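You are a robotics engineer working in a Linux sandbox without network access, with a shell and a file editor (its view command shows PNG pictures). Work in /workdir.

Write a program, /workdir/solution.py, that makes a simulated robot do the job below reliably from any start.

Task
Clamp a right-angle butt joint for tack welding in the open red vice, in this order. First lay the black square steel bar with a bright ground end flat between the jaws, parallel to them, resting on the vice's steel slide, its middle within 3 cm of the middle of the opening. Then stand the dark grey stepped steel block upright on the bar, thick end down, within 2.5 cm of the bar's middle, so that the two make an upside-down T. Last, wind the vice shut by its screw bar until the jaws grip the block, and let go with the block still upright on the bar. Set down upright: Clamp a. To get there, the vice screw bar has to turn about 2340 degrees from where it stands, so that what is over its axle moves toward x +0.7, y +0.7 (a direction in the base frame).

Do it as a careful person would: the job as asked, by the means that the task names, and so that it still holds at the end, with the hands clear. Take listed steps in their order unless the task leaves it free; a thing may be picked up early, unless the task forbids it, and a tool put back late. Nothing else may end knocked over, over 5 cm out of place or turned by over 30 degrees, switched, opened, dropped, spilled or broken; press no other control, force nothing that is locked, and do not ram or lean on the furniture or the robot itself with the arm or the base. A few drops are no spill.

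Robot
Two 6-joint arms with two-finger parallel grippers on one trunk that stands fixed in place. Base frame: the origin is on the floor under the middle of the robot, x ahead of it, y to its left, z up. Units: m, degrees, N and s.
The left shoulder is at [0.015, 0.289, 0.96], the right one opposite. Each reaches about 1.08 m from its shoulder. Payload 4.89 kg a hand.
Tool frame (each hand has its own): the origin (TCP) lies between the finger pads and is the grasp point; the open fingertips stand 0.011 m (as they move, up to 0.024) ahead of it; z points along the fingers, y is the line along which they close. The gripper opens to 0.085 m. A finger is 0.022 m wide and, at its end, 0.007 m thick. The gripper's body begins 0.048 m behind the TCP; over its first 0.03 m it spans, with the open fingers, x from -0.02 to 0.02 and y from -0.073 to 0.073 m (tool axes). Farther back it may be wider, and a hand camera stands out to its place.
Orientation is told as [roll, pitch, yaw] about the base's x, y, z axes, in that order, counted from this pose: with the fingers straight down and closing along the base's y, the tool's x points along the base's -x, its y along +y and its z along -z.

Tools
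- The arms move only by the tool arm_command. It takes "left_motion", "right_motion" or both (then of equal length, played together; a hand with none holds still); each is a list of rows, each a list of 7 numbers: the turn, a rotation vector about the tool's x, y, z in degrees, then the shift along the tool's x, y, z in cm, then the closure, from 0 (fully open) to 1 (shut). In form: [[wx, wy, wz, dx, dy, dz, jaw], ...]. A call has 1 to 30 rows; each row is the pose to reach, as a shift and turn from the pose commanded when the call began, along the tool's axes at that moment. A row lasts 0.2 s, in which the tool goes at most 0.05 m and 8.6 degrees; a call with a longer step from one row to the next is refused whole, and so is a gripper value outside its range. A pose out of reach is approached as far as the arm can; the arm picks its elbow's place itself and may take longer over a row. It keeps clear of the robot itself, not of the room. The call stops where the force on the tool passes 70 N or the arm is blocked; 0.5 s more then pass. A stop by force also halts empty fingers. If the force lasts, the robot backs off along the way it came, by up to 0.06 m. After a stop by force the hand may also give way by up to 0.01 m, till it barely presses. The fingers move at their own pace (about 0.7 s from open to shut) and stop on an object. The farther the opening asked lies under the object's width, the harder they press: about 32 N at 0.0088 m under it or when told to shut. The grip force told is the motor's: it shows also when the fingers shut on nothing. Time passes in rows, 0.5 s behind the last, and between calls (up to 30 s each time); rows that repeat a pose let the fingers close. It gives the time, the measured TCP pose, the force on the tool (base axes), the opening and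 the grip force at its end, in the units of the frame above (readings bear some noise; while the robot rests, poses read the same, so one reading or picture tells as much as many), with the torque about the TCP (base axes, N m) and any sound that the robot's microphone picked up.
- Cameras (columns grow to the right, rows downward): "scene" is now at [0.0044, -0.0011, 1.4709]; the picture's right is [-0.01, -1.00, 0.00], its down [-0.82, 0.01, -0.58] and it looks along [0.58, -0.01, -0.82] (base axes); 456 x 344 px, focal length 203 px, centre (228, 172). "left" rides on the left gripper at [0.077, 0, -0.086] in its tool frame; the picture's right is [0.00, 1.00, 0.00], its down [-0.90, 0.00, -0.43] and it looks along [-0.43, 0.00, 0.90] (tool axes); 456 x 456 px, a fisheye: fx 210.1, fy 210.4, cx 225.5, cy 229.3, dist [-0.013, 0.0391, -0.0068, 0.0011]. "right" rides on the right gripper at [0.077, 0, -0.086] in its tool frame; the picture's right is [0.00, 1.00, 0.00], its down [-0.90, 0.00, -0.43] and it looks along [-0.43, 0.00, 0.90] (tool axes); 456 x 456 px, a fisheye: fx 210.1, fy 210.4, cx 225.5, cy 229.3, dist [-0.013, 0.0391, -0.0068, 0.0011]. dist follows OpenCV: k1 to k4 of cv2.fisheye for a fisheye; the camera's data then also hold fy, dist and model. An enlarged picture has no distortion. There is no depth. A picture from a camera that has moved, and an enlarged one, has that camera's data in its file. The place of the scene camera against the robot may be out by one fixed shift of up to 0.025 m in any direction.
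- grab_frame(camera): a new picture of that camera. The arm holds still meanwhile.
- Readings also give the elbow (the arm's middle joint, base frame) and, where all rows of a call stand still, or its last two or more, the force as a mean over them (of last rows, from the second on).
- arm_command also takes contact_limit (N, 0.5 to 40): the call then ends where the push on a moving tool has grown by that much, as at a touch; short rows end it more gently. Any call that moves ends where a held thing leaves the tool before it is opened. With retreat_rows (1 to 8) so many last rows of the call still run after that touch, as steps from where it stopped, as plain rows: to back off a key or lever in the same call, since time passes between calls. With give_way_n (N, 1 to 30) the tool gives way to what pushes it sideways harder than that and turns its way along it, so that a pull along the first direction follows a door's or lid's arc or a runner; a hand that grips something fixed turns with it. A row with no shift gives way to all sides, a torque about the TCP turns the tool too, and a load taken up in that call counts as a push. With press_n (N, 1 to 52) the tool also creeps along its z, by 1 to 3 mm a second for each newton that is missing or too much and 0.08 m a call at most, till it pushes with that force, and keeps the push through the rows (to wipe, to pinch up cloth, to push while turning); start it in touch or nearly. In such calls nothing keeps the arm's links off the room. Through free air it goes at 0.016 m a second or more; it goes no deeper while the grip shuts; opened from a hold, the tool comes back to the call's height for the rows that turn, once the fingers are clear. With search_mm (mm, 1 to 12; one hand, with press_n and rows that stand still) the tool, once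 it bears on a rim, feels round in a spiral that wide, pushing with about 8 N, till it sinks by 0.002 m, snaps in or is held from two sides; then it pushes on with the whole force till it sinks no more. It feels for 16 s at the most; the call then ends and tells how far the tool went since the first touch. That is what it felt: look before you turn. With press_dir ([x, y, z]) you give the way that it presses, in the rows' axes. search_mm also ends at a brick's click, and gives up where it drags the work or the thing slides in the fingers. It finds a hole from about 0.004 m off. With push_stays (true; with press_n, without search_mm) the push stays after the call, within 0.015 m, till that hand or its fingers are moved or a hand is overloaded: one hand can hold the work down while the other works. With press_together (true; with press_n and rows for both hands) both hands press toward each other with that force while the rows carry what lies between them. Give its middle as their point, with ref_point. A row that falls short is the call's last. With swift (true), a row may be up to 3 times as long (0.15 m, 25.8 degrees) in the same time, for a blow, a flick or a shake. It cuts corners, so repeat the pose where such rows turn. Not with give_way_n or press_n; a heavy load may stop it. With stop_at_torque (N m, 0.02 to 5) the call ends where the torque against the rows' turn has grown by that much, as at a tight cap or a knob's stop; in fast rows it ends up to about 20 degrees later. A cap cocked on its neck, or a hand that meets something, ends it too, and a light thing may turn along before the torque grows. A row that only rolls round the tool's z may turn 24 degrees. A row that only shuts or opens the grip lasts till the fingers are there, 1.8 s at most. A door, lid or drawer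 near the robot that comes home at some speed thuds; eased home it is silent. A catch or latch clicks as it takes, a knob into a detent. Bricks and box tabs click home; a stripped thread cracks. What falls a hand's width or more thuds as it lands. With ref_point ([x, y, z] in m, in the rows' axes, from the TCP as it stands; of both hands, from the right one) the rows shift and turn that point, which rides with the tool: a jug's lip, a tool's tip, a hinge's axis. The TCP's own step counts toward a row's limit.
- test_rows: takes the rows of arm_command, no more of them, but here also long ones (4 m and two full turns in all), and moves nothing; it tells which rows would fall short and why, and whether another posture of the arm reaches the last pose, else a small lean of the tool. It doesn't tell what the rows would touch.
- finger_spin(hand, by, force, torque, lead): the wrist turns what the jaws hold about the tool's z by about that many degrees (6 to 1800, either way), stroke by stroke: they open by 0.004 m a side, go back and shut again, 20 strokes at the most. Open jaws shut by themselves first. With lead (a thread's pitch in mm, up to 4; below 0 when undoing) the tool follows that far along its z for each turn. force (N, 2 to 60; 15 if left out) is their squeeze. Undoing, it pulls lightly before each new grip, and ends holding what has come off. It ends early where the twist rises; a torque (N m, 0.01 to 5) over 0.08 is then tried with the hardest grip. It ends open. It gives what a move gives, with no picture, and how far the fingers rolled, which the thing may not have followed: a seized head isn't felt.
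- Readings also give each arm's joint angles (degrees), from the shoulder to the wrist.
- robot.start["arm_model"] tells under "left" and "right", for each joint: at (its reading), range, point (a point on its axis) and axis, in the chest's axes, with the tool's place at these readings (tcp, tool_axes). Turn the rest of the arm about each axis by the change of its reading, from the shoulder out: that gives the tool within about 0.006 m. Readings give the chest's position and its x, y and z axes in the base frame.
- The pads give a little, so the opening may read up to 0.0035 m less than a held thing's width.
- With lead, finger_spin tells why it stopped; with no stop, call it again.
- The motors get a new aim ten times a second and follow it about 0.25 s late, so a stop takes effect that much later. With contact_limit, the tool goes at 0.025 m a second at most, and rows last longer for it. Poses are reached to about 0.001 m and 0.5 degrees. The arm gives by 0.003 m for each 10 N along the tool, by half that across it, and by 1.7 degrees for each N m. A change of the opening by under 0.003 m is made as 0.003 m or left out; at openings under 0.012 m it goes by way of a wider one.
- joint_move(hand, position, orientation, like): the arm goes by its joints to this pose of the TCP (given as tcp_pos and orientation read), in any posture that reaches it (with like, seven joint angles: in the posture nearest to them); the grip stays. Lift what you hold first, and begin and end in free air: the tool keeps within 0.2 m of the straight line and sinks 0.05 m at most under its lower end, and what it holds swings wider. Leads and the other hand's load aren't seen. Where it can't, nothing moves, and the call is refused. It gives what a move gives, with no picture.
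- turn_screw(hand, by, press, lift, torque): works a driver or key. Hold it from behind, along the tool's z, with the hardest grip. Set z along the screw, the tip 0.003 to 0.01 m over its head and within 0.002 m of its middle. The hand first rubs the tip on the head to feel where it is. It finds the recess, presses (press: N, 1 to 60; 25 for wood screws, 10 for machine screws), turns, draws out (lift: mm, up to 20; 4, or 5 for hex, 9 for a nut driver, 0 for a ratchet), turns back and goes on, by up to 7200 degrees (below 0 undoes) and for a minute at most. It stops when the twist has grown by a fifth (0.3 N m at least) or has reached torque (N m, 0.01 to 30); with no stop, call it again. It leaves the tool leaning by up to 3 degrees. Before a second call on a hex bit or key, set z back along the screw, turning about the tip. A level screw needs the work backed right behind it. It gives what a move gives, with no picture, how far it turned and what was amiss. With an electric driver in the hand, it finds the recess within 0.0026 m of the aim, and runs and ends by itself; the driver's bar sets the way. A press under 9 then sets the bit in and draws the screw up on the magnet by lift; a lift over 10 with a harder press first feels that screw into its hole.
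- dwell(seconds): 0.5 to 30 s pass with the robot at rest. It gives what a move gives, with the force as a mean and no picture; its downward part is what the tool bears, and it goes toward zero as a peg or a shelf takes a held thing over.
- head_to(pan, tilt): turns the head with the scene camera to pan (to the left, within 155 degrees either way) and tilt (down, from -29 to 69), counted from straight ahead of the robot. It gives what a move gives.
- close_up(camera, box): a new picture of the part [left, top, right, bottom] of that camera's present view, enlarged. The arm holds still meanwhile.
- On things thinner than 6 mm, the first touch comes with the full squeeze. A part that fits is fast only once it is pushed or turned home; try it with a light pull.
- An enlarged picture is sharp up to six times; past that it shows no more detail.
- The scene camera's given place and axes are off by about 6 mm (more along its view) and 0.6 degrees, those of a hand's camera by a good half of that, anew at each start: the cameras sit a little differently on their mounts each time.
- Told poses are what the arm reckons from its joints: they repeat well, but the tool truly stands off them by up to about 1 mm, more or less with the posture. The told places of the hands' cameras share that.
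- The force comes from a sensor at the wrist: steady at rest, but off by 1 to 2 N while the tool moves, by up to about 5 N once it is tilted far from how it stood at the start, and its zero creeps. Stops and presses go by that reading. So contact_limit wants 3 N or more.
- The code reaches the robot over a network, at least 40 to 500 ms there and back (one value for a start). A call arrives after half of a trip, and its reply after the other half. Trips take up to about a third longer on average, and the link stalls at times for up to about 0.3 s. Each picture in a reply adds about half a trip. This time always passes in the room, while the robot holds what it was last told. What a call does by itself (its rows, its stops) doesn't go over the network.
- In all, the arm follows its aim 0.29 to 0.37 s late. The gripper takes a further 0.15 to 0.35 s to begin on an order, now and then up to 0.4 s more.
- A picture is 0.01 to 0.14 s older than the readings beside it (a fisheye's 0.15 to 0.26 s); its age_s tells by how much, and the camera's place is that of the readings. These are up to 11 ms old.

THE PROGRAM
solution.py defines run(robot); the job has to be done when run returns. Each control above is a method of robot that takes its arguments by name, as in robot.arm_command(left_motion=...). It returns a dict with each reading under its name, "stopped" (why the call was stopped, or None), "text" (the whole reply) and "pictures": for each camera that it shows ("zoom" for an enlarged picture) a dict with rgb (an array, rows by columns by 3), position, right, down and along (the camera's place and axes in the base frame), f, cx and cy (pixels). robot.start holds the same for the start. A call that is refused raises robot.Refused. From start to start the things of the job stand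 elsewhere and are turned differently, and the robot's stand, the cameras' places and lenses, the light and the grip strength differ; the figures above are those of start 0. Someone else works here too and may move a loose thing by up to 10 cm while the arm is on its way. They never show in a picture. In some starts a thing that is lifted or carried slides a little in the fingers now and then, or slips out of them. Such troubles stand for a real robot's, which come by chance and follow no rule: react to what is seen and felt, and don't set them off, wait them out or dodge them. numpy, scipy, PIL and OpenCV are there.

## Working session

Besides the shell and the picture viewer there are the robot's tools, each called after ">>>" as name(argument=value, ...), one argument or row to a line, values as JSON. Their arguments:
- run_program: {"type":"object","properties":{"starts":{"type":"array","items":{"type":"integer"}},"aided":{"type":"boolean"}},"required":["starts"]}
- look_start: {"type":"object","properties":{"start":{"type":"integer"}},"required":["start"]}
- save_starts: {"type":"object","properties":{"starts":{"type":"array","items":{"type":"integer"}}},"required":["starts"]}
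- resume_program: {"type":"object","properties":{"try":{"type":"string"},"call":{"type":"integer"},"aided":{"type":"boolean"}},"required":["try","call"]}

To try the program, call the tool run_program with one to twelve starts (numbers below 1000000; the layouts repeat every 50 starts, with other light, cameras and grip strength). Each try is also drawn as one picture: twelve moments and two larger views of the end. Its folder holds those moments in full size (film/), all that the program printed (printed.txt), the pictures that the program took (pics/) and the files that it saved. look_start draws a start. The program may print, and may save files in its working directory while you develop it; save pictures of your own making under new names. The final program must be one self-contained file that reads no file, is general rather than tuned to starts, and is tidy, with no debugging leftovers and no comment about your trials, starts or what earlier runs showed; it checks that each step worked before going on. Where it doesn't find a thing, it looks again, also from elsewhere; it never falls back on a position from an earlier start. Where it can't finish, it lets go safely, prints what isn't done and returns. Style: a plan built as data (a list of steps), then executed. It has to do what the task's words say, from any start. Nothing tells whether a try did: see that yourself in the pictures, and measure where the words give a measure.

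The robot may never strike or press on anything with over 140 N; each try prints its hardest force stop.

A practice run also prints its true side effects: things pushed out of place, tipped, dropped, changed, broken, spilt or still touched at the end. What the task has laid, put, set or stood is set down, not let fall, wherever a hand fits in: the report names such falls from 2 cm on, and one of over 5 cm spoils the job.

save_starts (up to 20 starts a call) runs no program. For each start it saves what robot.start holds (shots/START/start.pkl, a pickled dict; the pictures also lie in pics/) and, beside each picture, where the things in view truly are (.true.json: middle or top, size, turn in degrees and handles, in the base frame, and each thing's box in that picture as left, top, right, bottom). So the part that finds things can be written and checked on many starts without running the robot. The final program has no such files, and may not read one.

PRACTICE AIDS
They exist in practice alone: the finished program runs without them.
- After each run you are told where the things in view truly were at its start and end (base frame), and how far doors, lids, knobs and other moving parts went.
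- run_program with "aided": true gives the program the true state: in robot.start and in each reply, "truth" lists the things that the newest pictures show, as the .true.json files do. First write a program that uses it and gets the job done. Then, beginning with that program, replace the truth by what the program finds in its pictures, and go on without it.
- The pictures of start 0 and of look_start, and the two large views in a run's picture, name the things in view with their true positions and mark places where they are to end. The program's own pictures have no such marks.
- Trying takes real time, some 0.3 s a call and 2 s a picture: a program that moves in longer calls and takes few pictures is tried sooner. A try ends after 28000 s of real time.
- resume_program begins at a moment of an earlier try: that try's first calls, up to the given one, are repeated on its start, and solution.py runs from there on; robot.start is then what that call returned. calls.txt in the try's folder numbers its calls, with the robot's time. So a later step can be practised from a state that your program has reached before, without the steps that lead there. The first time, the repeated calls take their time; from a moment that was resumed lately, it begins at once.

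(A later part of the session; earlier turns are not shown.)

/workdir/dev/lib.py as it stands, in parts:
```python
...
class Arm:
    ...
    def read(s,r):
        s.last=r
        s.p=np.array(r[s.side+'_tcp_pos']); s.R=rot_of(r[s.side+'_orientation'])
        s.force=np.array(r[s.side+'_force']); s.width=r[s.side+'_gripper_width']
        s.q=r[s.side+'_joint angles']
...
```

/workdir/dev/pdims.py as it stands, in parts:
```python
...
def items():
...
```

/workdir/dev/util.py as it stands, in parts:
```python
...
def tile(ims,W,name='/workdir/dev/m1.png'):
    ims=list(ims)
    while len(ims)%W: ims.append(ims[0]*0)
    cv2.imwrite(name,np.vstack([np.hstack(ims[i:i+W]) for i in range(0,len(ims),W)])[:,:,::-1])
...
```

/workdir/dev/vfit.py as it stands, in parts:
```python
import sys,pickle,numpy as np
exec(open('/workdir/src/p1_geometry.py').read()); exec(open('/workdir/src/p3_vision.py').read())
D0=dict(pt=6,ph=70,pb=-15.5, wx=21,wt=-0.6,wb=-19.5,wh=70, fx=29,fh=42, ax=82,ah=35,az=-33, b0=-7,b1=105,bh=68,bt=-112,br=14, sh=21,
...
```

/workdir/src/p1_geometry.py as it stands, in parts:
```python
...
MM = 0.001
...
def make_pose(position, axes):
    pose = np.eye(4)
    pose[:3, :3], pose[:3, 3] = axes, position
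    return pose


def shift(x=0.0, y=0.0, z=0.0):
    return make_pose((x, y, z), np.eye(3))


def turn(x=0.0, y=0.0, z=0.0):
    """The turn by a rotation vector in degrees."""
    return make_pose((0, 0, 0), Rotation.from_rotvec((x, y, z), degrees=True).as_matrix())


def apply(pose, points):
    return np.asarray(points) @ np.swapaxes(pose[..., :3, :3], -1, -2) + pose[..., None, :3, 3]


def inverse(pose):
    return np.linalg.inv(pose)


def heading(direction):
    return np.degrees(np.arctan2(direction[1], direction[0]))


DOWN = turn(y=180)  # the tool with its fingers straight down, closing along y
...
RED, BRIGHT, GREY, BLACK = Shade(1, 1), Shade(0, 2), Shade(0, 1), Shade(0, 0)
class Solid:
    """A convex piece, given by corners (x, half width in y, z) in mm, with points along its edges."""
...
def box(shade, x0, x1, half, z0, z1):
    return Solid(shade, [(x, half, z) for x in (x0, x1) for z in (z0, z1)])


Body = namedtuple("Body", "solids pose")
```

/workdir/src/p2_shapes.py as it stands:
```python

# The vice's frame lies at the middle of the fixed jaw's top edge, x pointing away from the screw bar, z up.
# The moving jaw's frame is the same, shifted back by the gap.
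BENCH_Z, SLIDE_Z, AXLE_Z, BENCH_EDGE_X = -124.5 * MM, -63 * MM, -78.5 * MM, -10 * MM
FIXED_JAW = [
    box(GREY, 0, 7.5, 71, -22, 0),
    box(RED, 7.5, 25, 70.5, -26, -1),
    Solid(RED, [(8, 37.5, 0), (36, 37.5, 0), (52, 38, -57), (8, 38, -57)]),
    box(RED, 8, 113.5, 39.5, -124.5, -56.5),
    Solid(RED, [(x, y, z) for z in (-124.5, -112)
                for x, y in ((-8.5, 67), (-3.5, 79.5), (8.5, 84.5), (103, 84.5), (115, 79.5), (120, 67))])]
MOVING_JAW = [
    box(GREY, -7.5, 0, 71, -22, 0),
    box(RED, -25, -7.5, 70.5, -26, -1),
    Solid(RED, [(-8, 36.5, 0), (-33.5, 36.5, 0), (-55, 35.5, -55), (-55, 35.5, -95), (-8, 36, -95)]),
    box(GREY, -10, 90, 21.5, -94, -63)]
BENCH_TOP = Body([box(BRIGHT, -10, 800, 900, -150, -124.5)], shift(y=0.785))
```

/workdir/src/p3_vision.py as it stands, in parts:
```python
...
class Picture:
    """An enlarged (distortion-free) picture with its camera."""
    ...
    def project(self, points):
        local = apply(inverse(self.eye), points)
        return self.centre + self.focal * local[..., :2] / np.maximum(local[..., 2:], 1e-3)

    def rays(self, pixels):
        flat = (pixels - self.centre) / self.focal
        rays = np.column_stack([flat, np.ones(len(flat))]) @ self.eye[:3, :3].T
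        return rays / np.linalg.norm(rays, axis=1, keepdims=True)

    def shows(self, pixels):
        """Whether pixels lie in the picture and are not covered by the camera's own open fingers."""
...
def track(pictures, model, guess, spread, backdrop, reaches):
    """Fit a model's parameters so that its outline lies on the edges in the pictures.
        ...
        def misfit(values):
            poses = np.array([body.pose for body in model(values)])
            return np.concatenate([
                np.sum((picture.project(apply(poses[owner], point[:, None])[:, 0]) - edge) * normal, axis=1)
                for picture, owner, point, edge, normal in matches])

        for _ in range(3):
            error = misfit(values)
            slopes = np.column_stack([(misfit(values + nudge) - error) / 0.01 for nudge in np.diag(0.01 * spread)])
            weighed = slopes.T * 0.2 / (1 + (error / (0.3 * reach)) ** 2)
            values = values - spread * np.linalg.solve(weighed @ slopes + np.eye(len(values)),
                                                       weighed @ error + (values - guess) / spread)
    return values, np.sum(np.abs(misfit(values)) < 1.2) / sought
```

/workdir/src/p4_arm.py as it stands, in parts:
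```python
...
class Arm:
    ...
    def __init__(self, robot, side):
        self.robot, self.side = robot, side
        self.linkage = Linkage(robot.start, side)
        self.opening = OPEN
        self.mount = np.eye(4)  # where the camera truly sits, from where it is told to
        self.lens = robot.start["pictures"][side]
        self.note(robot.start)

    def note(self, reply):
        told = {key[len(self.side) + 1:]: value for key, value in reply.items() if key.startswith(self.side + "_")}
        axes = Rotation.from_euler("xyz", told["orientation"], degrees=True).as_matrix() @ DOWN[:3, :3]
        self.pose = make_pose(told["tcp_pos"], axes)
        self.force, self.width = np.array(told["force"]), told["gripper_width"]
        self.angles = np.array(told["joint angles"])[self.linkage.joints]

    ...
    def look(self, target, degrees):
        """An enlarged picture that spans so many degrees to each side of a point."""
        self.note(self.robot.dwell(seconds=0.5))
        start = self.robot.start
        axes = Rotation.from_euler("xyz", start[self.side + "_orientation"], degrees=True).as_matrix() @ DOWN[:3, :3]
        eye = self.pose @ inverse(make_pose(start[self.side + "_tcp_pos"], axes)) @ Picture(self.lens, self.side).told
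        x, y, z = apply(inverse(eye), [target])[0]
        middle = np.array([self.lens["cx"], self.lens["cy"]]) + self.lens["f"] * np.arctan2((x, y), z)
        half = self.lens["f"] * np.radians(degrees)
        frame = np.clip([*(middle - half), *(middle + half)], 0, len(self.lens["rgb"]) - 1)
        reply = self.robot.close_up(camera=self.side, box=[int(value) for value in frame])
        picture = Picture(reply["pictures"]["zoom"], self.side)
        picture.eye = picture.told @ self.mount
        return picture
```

View /workdir/dev/m1.png

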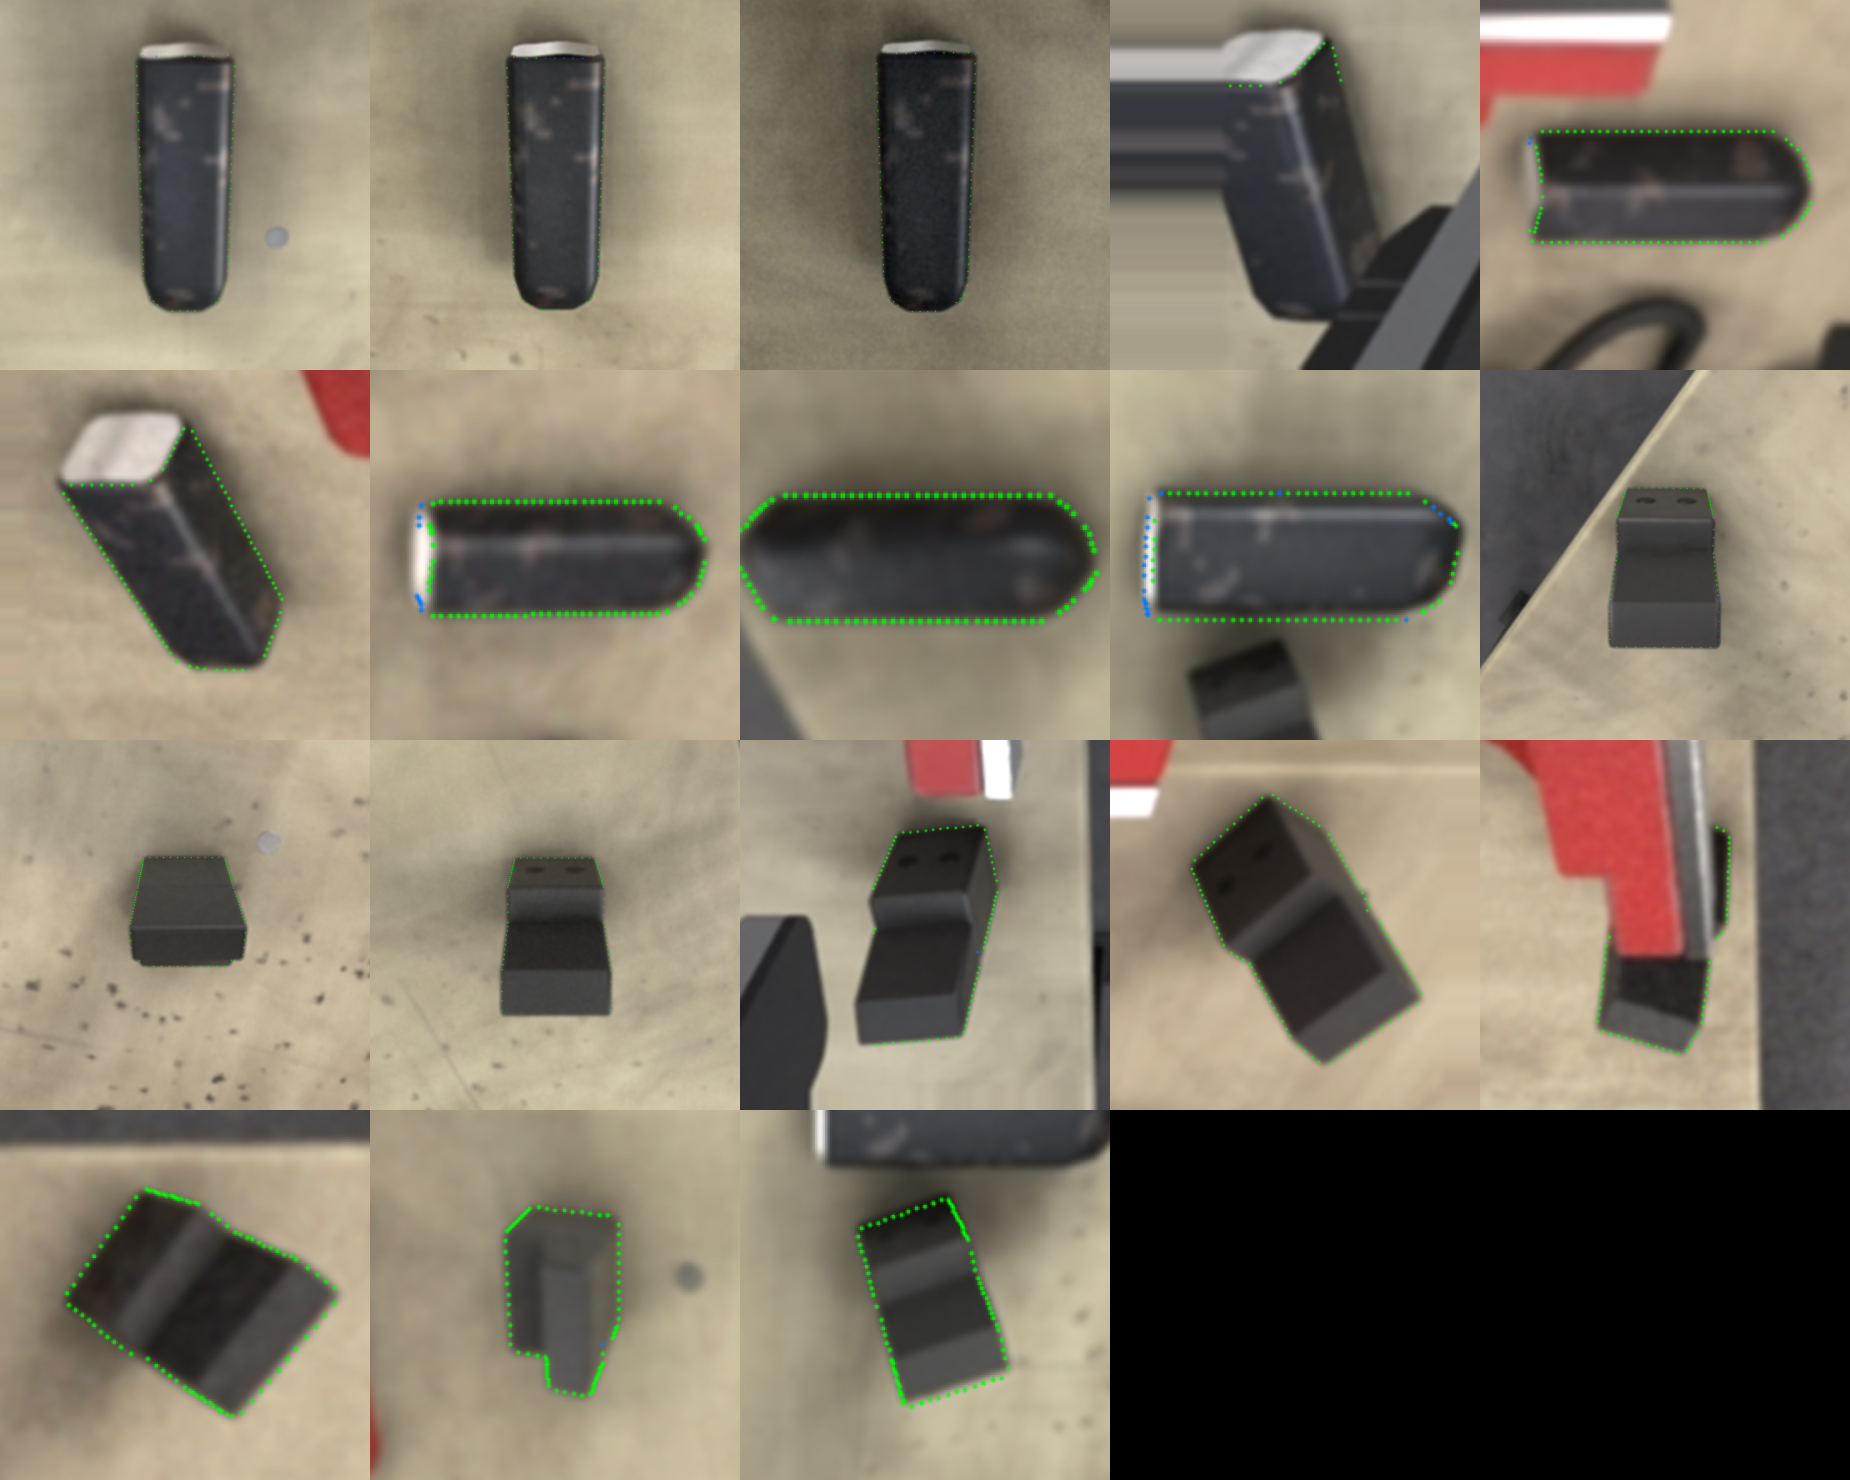

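```bash
cd /workdir; cat >> src/p2_shapes.py <<'E'
SCREW_BAR_X, THREAD_PITCH = -75 * MM, 6 * MM
SCREW_BAR_SWEEP = [box(GREY, -87, -55, 80, -160, 2)]


def section(x, half, chamfer):
    return [(x, y, side * z) for side in (1, -1) for y, z in ((half, half - chamfer), (half - chamfer, half))]


# A part's frame lies at its middle. Its rests are the ways it can lie on the bench, the proper one first.
Part = namedtuple("Part", "name solids half rests")
BAR = Part(
    "bar",
    [Solid(BLACK, section(-48.8, 16, 3.7) + section(38.3, 16, 3.7) + section(48.7, 10, 2)),
     Solid(BRIGHT, section(-48.8, 15.5, 3.7) + section(-49.8, 14.5, 3.7))],
    MM * np.array([49.5, 16.5, 16.5]),
    [np.eye(4), turn(y=-90)])
BLOCK = Part(
    "block",
    [box(GREY, -15, 15.2, 17.5, -43.5, 3.7),
     Solid(GREY, [(-15.2, 17.5, 3.7), (3.9, 17.5, 3.7), (-15.6, 17.5, 42.2), (-2.5, 17.5, 37.6)])],
    MM * np.array([15.5, 18, 43.5]),
    [np.eye(4), turn(y=90), turn(y=-90), turn(x=90), turn(x=-90)])


def resting(part, rest):
    """A part's pose in one of its rests, above the point of the surface that bears it."""
    return shift(z=np.abs(rest[2, :3]) @ part.half) @ rest


def holds(solids, points, margin=0.0):
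    return np.any([solid.holds(points, margin) for solid in solids], axis=0)


def lattice(*axes):
    return np.stack(np.meshgrid(*axes, indexing="ij"), axis=-1)


def fill(body, step=3 * MM):
    """Points all over a body's surface."""
    clouds = []
    for solid in body.solids:
        spans = zip(solid.corners.min(axis=0), solid.corners.max(axis=0))
        points = lattice(*(np.linspace(low, high, int((high - low) / step) + 2) for low, high in spans)).reshape(-1, 3)
        clouds.append(points[solid.holds(points, 0.5 * MM) & ~solid.holds(points, -step)])
    return apply(body.pose, np.vstack(clouds))


class Vice(namedtuple("Vice", "pose gap")):
    """The vice as it stands: its frame and the gap between its jaws."""

    def at(self, x=0.0, y=0.0, z=0.0):
        return self.pose @ shift(x, y, z)

    def jaws(self):
        return [Body(FIXED_JAW, self.pose), Body(MOVING_JAW, self.at(-self.gap))]

    def with_bench(self):
        return [*self.jaws(), Body(BENCH_TOP.solids, self.pose @ BENCH_TOP.pose)]

    def local(self, pose):
        return inverse(self.pose) @ pose
E
python - <<'E'
s=open('/workdir/src/p3_vision.py').read()
s=s.replace('''    return values, np.sum(np.abs(misfit(values)) < 1.2) / sought
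''','''    return values, np.sum(np.exp(-0.5 * (misfit(values) / 1.2) ** 2)) / sought
''')
s+='''

def silhouette(picture, bodies):
    mask = np.zeros(picture.rgb.shape[:2], np.uint8)
    for solids, pose in bodies:
        for solid in solids:
            corners = np.clip(picture.project(apply(pose, solid.corners)), -5000, 5000)
            cv2.fillConvexPoly(mask, cv2.convexHull(corners.round().astype(np.int32)), 1)
    return mask


def middle_of(mask):
    return np.argwhere(mask).mean(axis=0)[::-1]


def meet_level(picture, pixel, height):
    """Where a pixel's ray meets a level plane."""
    ray, eye = picture.rays(np.array([pixel]))[0], picture.eye[:3, 3]
    return eye + ray * (height - eye[2]) / min(ray[2], -0.1)


# --------------------------------------------------------------------------- finding the vice

def red_patch(picture, distance):
    """The mask of the largest group of red pixels, if it can be the vice seen from about that distance."""
    red, green, blue = np.moveaxis(picture.rgb, -1, 0)
    mask = ((red > 1.6 * green + 8) & (red > 1.5 * blue + 8) & (green < 1.5 * blue + 8)).astype(np.uint8)
    scale = picture.focal / distance
    groups, count = ndimage.label(cv2.dilate(mask, np.ones((int(0.07 * scale),) * 2, np.uint8)))
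    areas = np.bincount(groups[mask > 0], minlength=count + 1)
    return (groups == areas.argmax()) & (mask > 0) if areas.max() > (0.06 * scale) ** 2 else None


def rough_vice(picture, mask, middle):
    """The vice's pose from its red patch in a picture from above, given about where the middle of its red is."""
    fits = []
    for yaw in range(0, 360, 5):
        vice = Vice(shift(*middle) @ turn(z=yaw) @ shift(z=0.05), 0.06)
        for _ in range(2):
            drawn = silhouette(picture, [Body([s for s in solids if s.shade == RED], pose)
                                         for solids, pose in vice.jaws()]) > 0
            if drawn.any():
                there, here = (meet_level(picture, middle_of(m), middle[2]) for m in (mask, drawn))
                vice = Vice(shift(*(there - here)) @ vice.pose, vice.gap)
        fits.append((np.sum(drawn & mask) / np.sum(drawn | mask), yaw, vice))
    tries = [fit_vice([picture], vice, {}, (20, 20, 12, 12, 8, 5, 3)) for *_, vice in sorted(fits)[-4:]]
    return max(tries, key=lambda result: result[2])


def fit_vice(pictures, vice, mounts, reaches):
    """Refine the vice's pose and gap, and with them how the named cameras sit on their mounts."""
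    def unpack(values):
        moved = {camera: shift(*row[:3]) @ turn(*row[3:]) for camera, row in zip(mounts, values[5:].reshape(-1, 6))}
        return Vice(vice.at(*values[:3]) @ turn(z=values[3]), values[4]), moved

    def model(values):
        found, moved = unpack(values)
        for picture in pictures:
            if picture.camera in moved:
                picture.eye = picture.told @ moved[picture.camera]
        return found.jaws()

    values, support = track(pictures, model, [0, 0, 0, 0, vice.gap] + [0] * 6 * len(mounts),
                            [0.02, 0.02, 0.02, 5, 0.02] + ([3 * MM] * 3 + [0.3] * 3) * len(mounts), [], reaches)
    return *unpack(values), support


def fit_gap(pictures, vice, backdrop):
    """The gap between the jaws of a vice whose place is known."""
    fits = [track(pictures, lambda values: [Body(MOVING_JAW, vice.at(-values[0]))], [gap], [0.02],
                  [Body(FIXED_JAW, vice.pose), *backdrop], (6, 3, 2)) for gap in np.arange(0.025, 0.085, 0.01)]
    values, support = max(fits, key=lambda fit: fit[1])
    return values[0], support


# --------------------------------------------------------------------------- finding the parts

def fit_part(pictures, part, pose, backdrop, reaches=(12, 6, 3, 2), loose=False):
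    """Refine a part's pose on the level that it rests on or, if loose, in all directions."""
    def moved(values):
        x, y, yaw, z, roll, pitch = np.pad(values, (0, 6 - len(values)))
        return shift(*pose[:3, 3] + (x, y, z)) @ turn(roll, pitch, yaw) @ make_pose((0, 0, 0), pose[:3, :3])

    spread = [0.015, 0.015, 10, 3 * MM, 3, 3][:6 if loose else 3]
    values, support = track(pictures, lambda values: [Body(part.solids, moved(values))],
                            np.zeros(len(spread)), spread, backdrop, reaches)
    return moved(values), support


def bench_mask(picture, vice):
    """Where a picture shows the bare bench, whose colour is taken from around the vice."""
    red, green, blue = np.moveaxis(cv2.GaussianBlur(picture.rgb, (0, 0), 0.8), -1, 0)
    light = (red + green) / 2
    tan, plain = light - blue, red - green < 0.3 * light
    spots = lattice(np.arange(0, 0.3, 0.01), np.arange(-0.1, 0.6, 0.01), [BENCH_Z]).reshape(-1, 3)
    pixels = picture.project(apply(vice.pose, spots))
    probe = tuple(pixels[picture.shows(pixels)].round().astype(int).T[::-1])
    usual_light, usual_tan = (np.percentile(image[probe][plain[probe]], 60) for image in (light, tan))
    mask = plain & (light > 0.4 * usual_light) & (tan > 0.42 * usual_tan) & (tan / usual_tan < 2 * light / usual_light)
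    return cv2.morphologyEx(mask.astype(np.uint8), cv2.MORPH_OPEN, np.ones((3, 3), np.uint8))


class Survey:
    """What stands on the bench. Space counts as free where a camera sees the bench through it."""

    CELL = 4 * MM
    LOW = np.arange(4, 101, 8) * MM
    HEIGHTS = np.concatenate([LOW, np.arange(110, 301, 10) * MM])

    def __init__(self, pictures, vice, parts):
        self.pictures, self.vice = pictures, vice
        self.cells = lattice(np.arange(-0.04, 0.52, self.CELL), np.arange(-0.2, 0.68, self.CELL), BENCH_Z + self.HEIGHTS)
        self.masks = [bench_mask(picture, vice) for picture in pictures]
        self.poses = self.find(parts)
        self.clutter = self.find_clutter()

    def carve(self, masks, layers):
        """For the cells of the lowest layers, whether they may be filled."""
        points = apply(self.vice.pose, self.cells[:, :, :layers].reshape(len(self.cells), -1, 3))
        free = [cv2.remap(mask, picture.project(points).astype(np.float32), None, cv2.INTER_NEAREST)
                for picture, mask in zip(self.pictures, masks)]
        return ~np.any(free, axis=0).reshape(*self.cells.shape[:2], layers)

    def guesses(self, part, filled):
        """Poses where the filled cells have the part's shape, with free space around."""
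        span = np.arange(-17, 18) * self.CELL
        stencil, found = lattice(span, span, self.LOW).reshape(-1, 3), []
        for rest in part.rests:
            matches = []
            for yaw in range(0, 360, 15):
                pose = turn(z=yaw) @ resting(part, rest)
                points = apply(inverse(pose), stencil)
                inside = holds(part.solids, points)
                around = holds(part.solids, points, 14 * MM) & ~holds(part.solids, points, 3 * MM)
                kernel = (inside / inside.sum() - around / around.sum()).reshape(len(span), len(span), -1)
                score = sum(cv2.filter2D(layer, -1, kernel[..., k]) for k, layer in enumerate(filled))
                peaks = np.argwhere((score == ndimage.maximum_filter(score, 15)) & (score > 0.35))
                matches += [(score[i, j], self.vice.at(*self.cells[i, j, 0, :2], BENCH_Z) @ pose) for i, j in peaks]
            found += sorted(matches, key=lambda match: -match[0])[:8]
        best = max((score for score, _ in found), default=0)
        return [pose for score, pose in found if score > best - 0.2]

    def find(self, parts):
        """The poses of those of the parts that are seen on the bench, by name."""
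        filled = self.carve(self.masks, len(self.LOW))
        filled &= ~holds(FIXED_JAW, self.cells[:, :, :len(self.LOW)], 2 * MM)
        filled = [np.ascontiguousarray(layer, np.float32) for layer in np.moveaxis(filled, -1, 0)]
        fits = [(*fit_part(self.pictures, part, pose, self.vice.with_bench(), (8, 5, 3, 2)), part)
                for part in parts for pose in self.guesses(part, filled)]
        poses = {}
        for pose, support, part in sorted(fits, key=lambda fit: -fit[1]):
            taken = any(np.linalg.norm(pose[:2, 3] - other[:2, 3]) < 0.025 for other in poses.values())
            if support > 0.55 and part.name not in poses and not taken:
                poses[part.name] = pose
        return poses

    def bodies(self, but=None):
        return [Body(part.solids, self.poses[part.name])
                for part in (BAR, BLOCK) if part.name in self.poses and part is not but]

    def find_clutter(self):
        """Points that fill all else on the bench, as columns up to where the space is seen to be free."""
        known = [*self.vice.jaws(), *self.bodies()]
        masks = [mask | cv2.dilate(silhouette(picture, known), np.ones((9, 9), np.uint8))
                 for picture, mask in zip(self.pictures, self.masks)]
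        columns = np.logical_and.accumulate(self.carve(masks, len(self.HEIGHTS)), axis=2)
        bare = ndimage.binary_opening(~self.carve(self.masks, 1)[..., 0], np.ones((3, 3)))
        self.side_edge = self.cells[bare, 0, 1].min()
        x, y, _ = np.moveaxis(self.cells[:, :, 0], -1, 0)
        lumps, _ = ndimage.label(columns[..., 0] & (x > BENCH_EDGE_X + 0.01) & (y > self.side_edge + 0.01))
        columns &= ((lumps > 0) & (np.bincount(lumps.ravel())[lumps] > 40))[..., None]
        return apply(self.vice.pose, self.cells[columns])

    def obstacles(self, but):
        """A tree of points on everything that a hand or a load has to keep clear of."""
        sweep = Body(SCREW_BAR_SWEEP, self.vice.at(-self.vice.gap))
        return cKDTree(np.vstack([self.clutter, *map(fill, [*self.vice.jaws(), sweep, *self.bodies(but)])]))
'''
open('/workdir/src/p3_vision.py','w').write(s)
s=open('/workdir/src/p4_arm.py').read()
s=s.replace('''        self.mount = np.eye(4)  # where the camera truly sits, from where it is told to
        self.lens = robot.start["pictures"][side]
        self.note(robot.start)
''','''        self.note(robot.start)
        self.lens = robot.start["pictures"][side]
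        self.camera = inverse(self.pose) @ Picture(self.lens, side).told
        self.mount = np.eye(4)  # where the camera truly sits, from where it is told to sit
''')
s=s.replace('''        start = self.robot.start
        axes = Rotation.from_euler("xyz", start[self.side + "_orientation"], degrees=True).as_matrix() @ DOWN[:3, :3]
        eye = self.pose @ inverse(make_pose(start[self.side + "_tcp_pos"], axes)) @ Picture(self.lens, self.side).told
        x, y, z = apply(inverse(eye), [target])[0]
''','''        x, y, z = apply(inverse(self.pose @ self.camera), [target])[0]
''')
open('/workdir/src/p4_arm.py','w').write(s)
E
cd dev; cat > t4.py <<'E'
from util import *
from pdims import items
ims=[]
for f,D,W,P in items():
    if '009' in f:
        sc=Picture(D['pics']['scene'],'scene'); m=red_patch(sc,1.0); mid=meet_level(sc,middle_of(m),0.8)
        p=Picture(D['pics']['coarse'],'left'); m=red_patch(p,0.4); mid2=meet_level(p,middle_of(m),0.8)
        t=time.time(); v,_,s=rough_vice(p,m,mid2); L=inverse(W)@v.pose
        print(f[14:25],apply(inverse(W),[mid,mid2]).round(3).ravel(),(L[:3,3]*1e3).round(1),round(heading(L[:,0]),1),round(v.gap,4),round(s,2),round(time.time()-t,1)); continue
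    t=time.time(); pics=[P[n] for n in P if n[:3]=='sur']+[P['tilt_right2']]
    S=Survey(pics,Vice(W,0.0715),[BAR,BLOCK]); o=f[14:25]+' %.1fs'%(time.time()-t)
    for part,n,dy in ((BAR,'ground steel billet',90),(BLOCK,'spare clamp jaw',0)):
        tr=D['truth0'][n]
        if part.name in S.poses:
            q=S.poses[part.name]; o+=' | %s %s %.0f up %.0f sup %.2f'%(part.name,((q[:3,3]-tr['centre'])*1e3).round(1),(heading(q[:,0])-tr['yaw']-dy+180)%360-180,q[2,2],fit_part(pics,part,q,S.vice.with_bench())[1])
        else: o+=' | no '+part.name
    print(o,S.side_edge.round(3))
    L=apply(inverse(W),S.clutter); H=np.zeros(S.cells.shape[:2]); np.maximum.at(H,(((L[:,0]+.04)/.004).round().astype(int),((L[:,1]+.2)/.004).round().astype(int)),L[:,2]-BENCH_Z)
    ims.append(cv2.resize(cv2.applyColorMap((H/0.3*255).astype(np.uint8),cv2.COLORMAP_TURBO)[:,:,::-1],None,fx=2,fy=2,interpolation=0))
tile(ims,4)
E
python t4.py
```

```text
009_start14 [-0.037 -0.025 -0.045 -0.012 -0.014 -0.045] [ 0.4 -7.1  3.5] 0.0 0.0714 0.91 0.5
009_start15 [-0.031 -0.005 -0.044 -0.015 -0.006 -0.044] [-1.1  3.1 -3.5] 0.2 0.0718 0.92 0.4
009_start20 [-0.028 -0.018 -0.045 -0.013 -0.008 -0.045] [-1.3 -0.8  6.4] 0.1 0.0714 0.92 0.4
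009_start21 [-0.033 -0.023 -0.045 -0.014 -0.009 -0.045] [-1.5 -0.5  2.3] 0.4 0.0722 0.9 0.4
009_start3/ [-0.04  -0.024 -0.045 -0.013 -0.005 -0.045] [ 1.  4. -4.] -0.0 0.071 0.93 0.4
009_start9/ [-0.028 -0.005 -0.045 -0.013 -0.007 -0.045] [-0.7  0.2  4.3] -0.1 0.071 0.93 0.4
010_start0/ 7.0s | bar [1.5 1.6 0.5] 0 up 1 sup 0.96 | block [0.3 1.  0.5] -0 up 1 sup 0.96 -0.128
010_start10 7.3s | bar [ 0.4 -1.   0.2] -0 up 1 sup 0.92 | block [-0.1 -0.4  0.2] 0 up 1 sup 0.93 -0.128
010_start19 6.2s | bar [ 0.1 -0.7  0.7] 0 up 1 sup 0.97 | block [-0.6 -0.7  0.7] 0 up 1 sup 0.96 -0.128
010_start22 6.9s | bar [0.7 3.1 0.7] -0 up 1 sup 0.90 | block [-0.5  2.9  0.7] -2 up 1 sup 0.94 -0.128
010_start24 7.3s | bar [0.1 0.1 0.7] 1 up 1 sup 0.93 | block [0.8 0.4 0.7] -1 up 1 sup 0.95 -0.124
010_start32 6.4s | bar [-1.4 -0.   0.5] -0 up 1 sup 0.92 | block [-0.6  0.4  0.5] 0 up 1 sup 0.94 -0.128
010_start35 5.7s | bar [ 234.2 -277.3    0.5] 1 up 1 sup 0.68 | block [2.7 0.9 0.5] -1 up 1 sup 0.97 -0.128
010_start38 5.7s | bar [-0.3 -1.   0.5] 1 up 1 sup 0.89 | block [-0.7  0.2  0.5] 0 up 1 sup 0.80 -0.128
```

View /workdir/dev/m1.png

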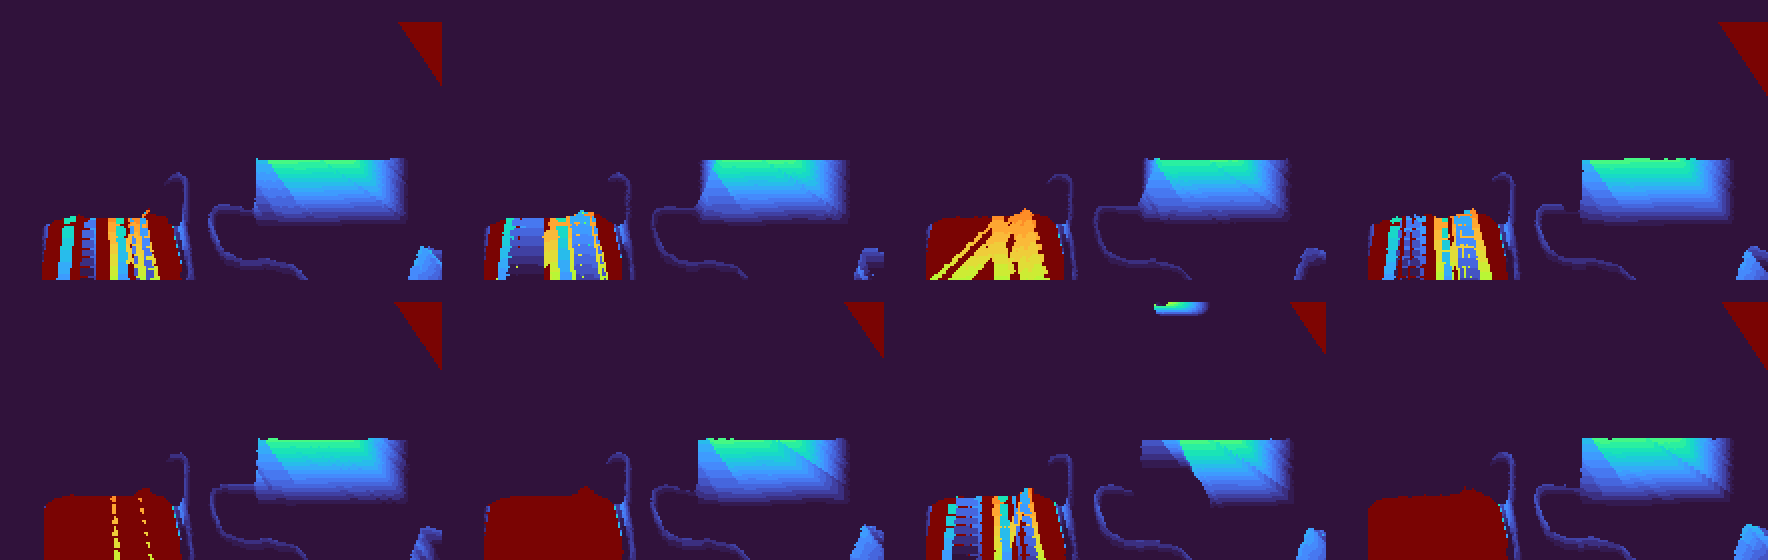

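```bash
cd /workdir; python - <<'E'
s=open('/workdir/src/p3_vision.py').read()
i=s.index('    return cv2.morphologyEx(mask.astype(np.uint8), cv2.MORPH_OPEN')
s=s[:i]+'''    return large_patches(ndimage.binary_opening(mask, np.ones((3, 3))), 600).astype(np.uint8)


def large_patches(mask, area):
    patches, _ = ndimage.label(mask)
    return mask & (np.bincount(patches.ravel())[patches] > area)


class Survey:
    """What stands on the bench. Space counts as free where a camera sees the bench through it."""

    CELL = 4 * MM
    LOW = np.arange(4, 101, 8) * MM
    HIGH = np.arange(115, 191, 15) * MM

    def __init__(self, pictures, vice, parts):
        self.pictures, self.vice = pictures, vice
        self.xs, self.ys = np.arange(-0.04, 0.52, self.CELL), np.arange(-0.2, 0.68, self.CELL)
        self.masks = [bench_mask(picture, vice) for picture in pictures]
        bare = ndimage.binary_opening(~self.carve(self.masks, [0.0])[..., 0], np.ones((3, 3)))
        self.on_bench = (self.xs[:, None] > BENCH_EDGE_X) & (self.ys > self.ys[bare.any(axis=0)].min())
        self.poses = self.find(parts)
        self.clutter = self.find_clutter()

    def cells(self, heights):
        return lattice(self.xs, self.ys, BENCH_Z + np.array(heights))

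    def carve(self, masks, heights):
        """For the cells at these heights over the bench, whether they may be filled."""
        points = apply(self.vice.pose, self.cells(heights).reshape(len(self.xs), -1, 3))
        free = [cv2.remap(mask, picture.project(points).astype(np.float32), None, cv2.INTER_NEAREST)
                for picture, mask in zip(self.pictures, masks)]
        return ~np.any(free, axis=0).reshape(len(self.xs), len(self.ys), -1)

    def guesses(self, part, rest, layers):
        """Poses in one rest where the filled cells have the part's shape, with free space around."""
        span = np.arange(-17, 18) * self.CELL
        stencil, yaws, scores = lattice(span, span, self.LOW).reshape(-1, 3), range(0, 360, 15), []
        for yaw in yaws:
            points = apply(inverse(turn(z=yaw) @ resting(part, rest)), stencil)
            inside = holds(part.solids, points)
            around = holds(part.solids, points, 14 * MM) & ~holds(part.solids, points, 3 * MM)
            kernels = np.moveaxis((inside / inside.sum() - around / around.sum()).reshape(len(span), len(span), -1), 2, 0)
            scores.append(sum(cv2.filter2D(layer, -1, kernel) for layer, kernel in zip(layers, kernels) if kernel.any()))
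        scores = np.array(scores)
        peaks = np.argwhere((scores == ndimage.maximum_filter(scores, (3, 15, 15), mode="wrap")) & (scores > 0.45))
        return [self.vice.at(self.xs[i], self.ys[j], BENCH_Z) @ turn(z=yaws[k]) @ resting(part, rest)
                for k, i, j in sorted(peaks, key=lambda peak: -scores[tuple(peak)])[:8]]

    def find(self, parts):
        """The poses of those of the parts that are seen on the bench, by name."""
        filled = self.carve(self.masks, self.LOW) & self.on_bench[..., None]
        filled &= ~holds(FIXED_JAW, self.cells(self.LOW), 2 * MM)
        layers = [np.ascontiguousarray(layer, np.float32) for layer in np.moveaxis(filled, 2, 0)]
        fits = [(*fit_part(self.pictures, part, pose, self.vice.with_bench(), (8, 4, 2)), part)
                for part in parts for rest in part.rests for pose in self.guesses(part, rest, layers)]
        poses = {}
        for pose, support, part in sorted(fits, key=lambda fit: -fit[1]):
            taken = any(np.linalg.norm(pose[:2, 3] - other[:2, 3]) < 0.025 for other in poses.values())
            if support > 0.6 and part.name not in poses and not taken:
                poses[part.name] = fit_part(self.pictures, part, pose, self.vice.with_bench(), (4, 2))[0]
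        return poses

    def bodies(self, but=None):
        return [Body(part.solids, self.poses[part.name])
                for part in (BAR, BLOCK) if part.name in self.poses and part is not but]

    def find_clutter(self):
        """Points for all else on the bench: tall things with room for their knobs, and the footprints of low ones."""
        known = [*self.vice.jaws(), *self.bodies()]
        masks = [mask | cv2.dilate(silhouette(picture, known), np.ones((9, 9), np.uint8))
                 for picture, mask in zip(self.pictures, self.masks)]
        filled = self.carve(masks, [*self.LOW, *self.HIGH])
        low = large_patches(filled[..., 0] & ndimage.binary_erosion(self.on_bench, iterations=3), 40)
        tall = ndimage.binary_dilation(low & filled.all(axis=2), iterations=4)
        points = [self.cells([0.0])[low], self.cells(np.arange(0, 0.33, 8 * MM))[tall]]
        return apply(self.vice.pose, np.vstack([cloud.reshape(-1, 3) for cloud in points]))

    def obstacles(self, but):
        """A tree of points on everything that a hand or a load has to keep clear of."""
        sweep = Body(SCREW_BAR_SWEEP, self.vice.at(-self.vice.gap))
        return cKDTree(np.vstack([self.clutter, *map(fill, [*self.vice.jaws(), sweep, *self.bodies(but)])]))
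'''
open('/workdir/src/p3_vision.py','w').write(s)
E
cd dev; sed -i 's/,S.side_edge.round(3)//; s/np.zeros(S.cells.shape\[:2\])/np.zeros(S.on_bench.shape)/; s/L\[:,2\]-BENCH_Z)/L[:,2]-BENCH_Z+0.03)/; s/H\/0.3\*255/H\/0.37*255/' t4.py; python t4.py | grep 010
```

```text
010_start0/ 5.3s | bar [1.5 1.6 0.5] 0 up 1 sup 0.96 | block [0.3 1.  0.5] -1 up 1 sup 0.96
010_start10 6.9s | bar [ 0.4 -0.9  0.2] 0 up 1 sup 0.92 | block [-0.1 -0.4  0.2] -0 up 1 sup 0.93
010_start19 5.3s | bar [ 0.1 -0.7  0.7] 0 up 1 sup 0.97 | block [-0.6 -0.7  0.7] 0 up 1 sup 0.96
010_start22 5.1s | bar [0.7 3.1 0.7] 0 up 1 sup 0.90 | block [-0.5  2.9  0.7] -1 up 1 sup 0.94
010_start24 6.2s | bar [0.1 0.1 0.7] 1 up 1 sup 0.93 | block [0.9 0.4 0.7] -0 up 1 sup 0.95
010_start32 6.7s | bar [-1.4 -0.   0.5] -0 up 1 sup 0.92 | block [-0.6  0.4  0.5] 0 up 1 sup 0.94
010_start35 6.2s | bar [1.9 0.1 0.5] 0 up 1 sup 0.96 | block [2.6 0.9 0.5] -1 up 1 sup 0.97
010_start38 6.7s | bar [-0.3 -1.   0.5] 1 up 1 sup 0.89 | block [-0.7  0.   0.5] 1 up 1 sup 0.80
```

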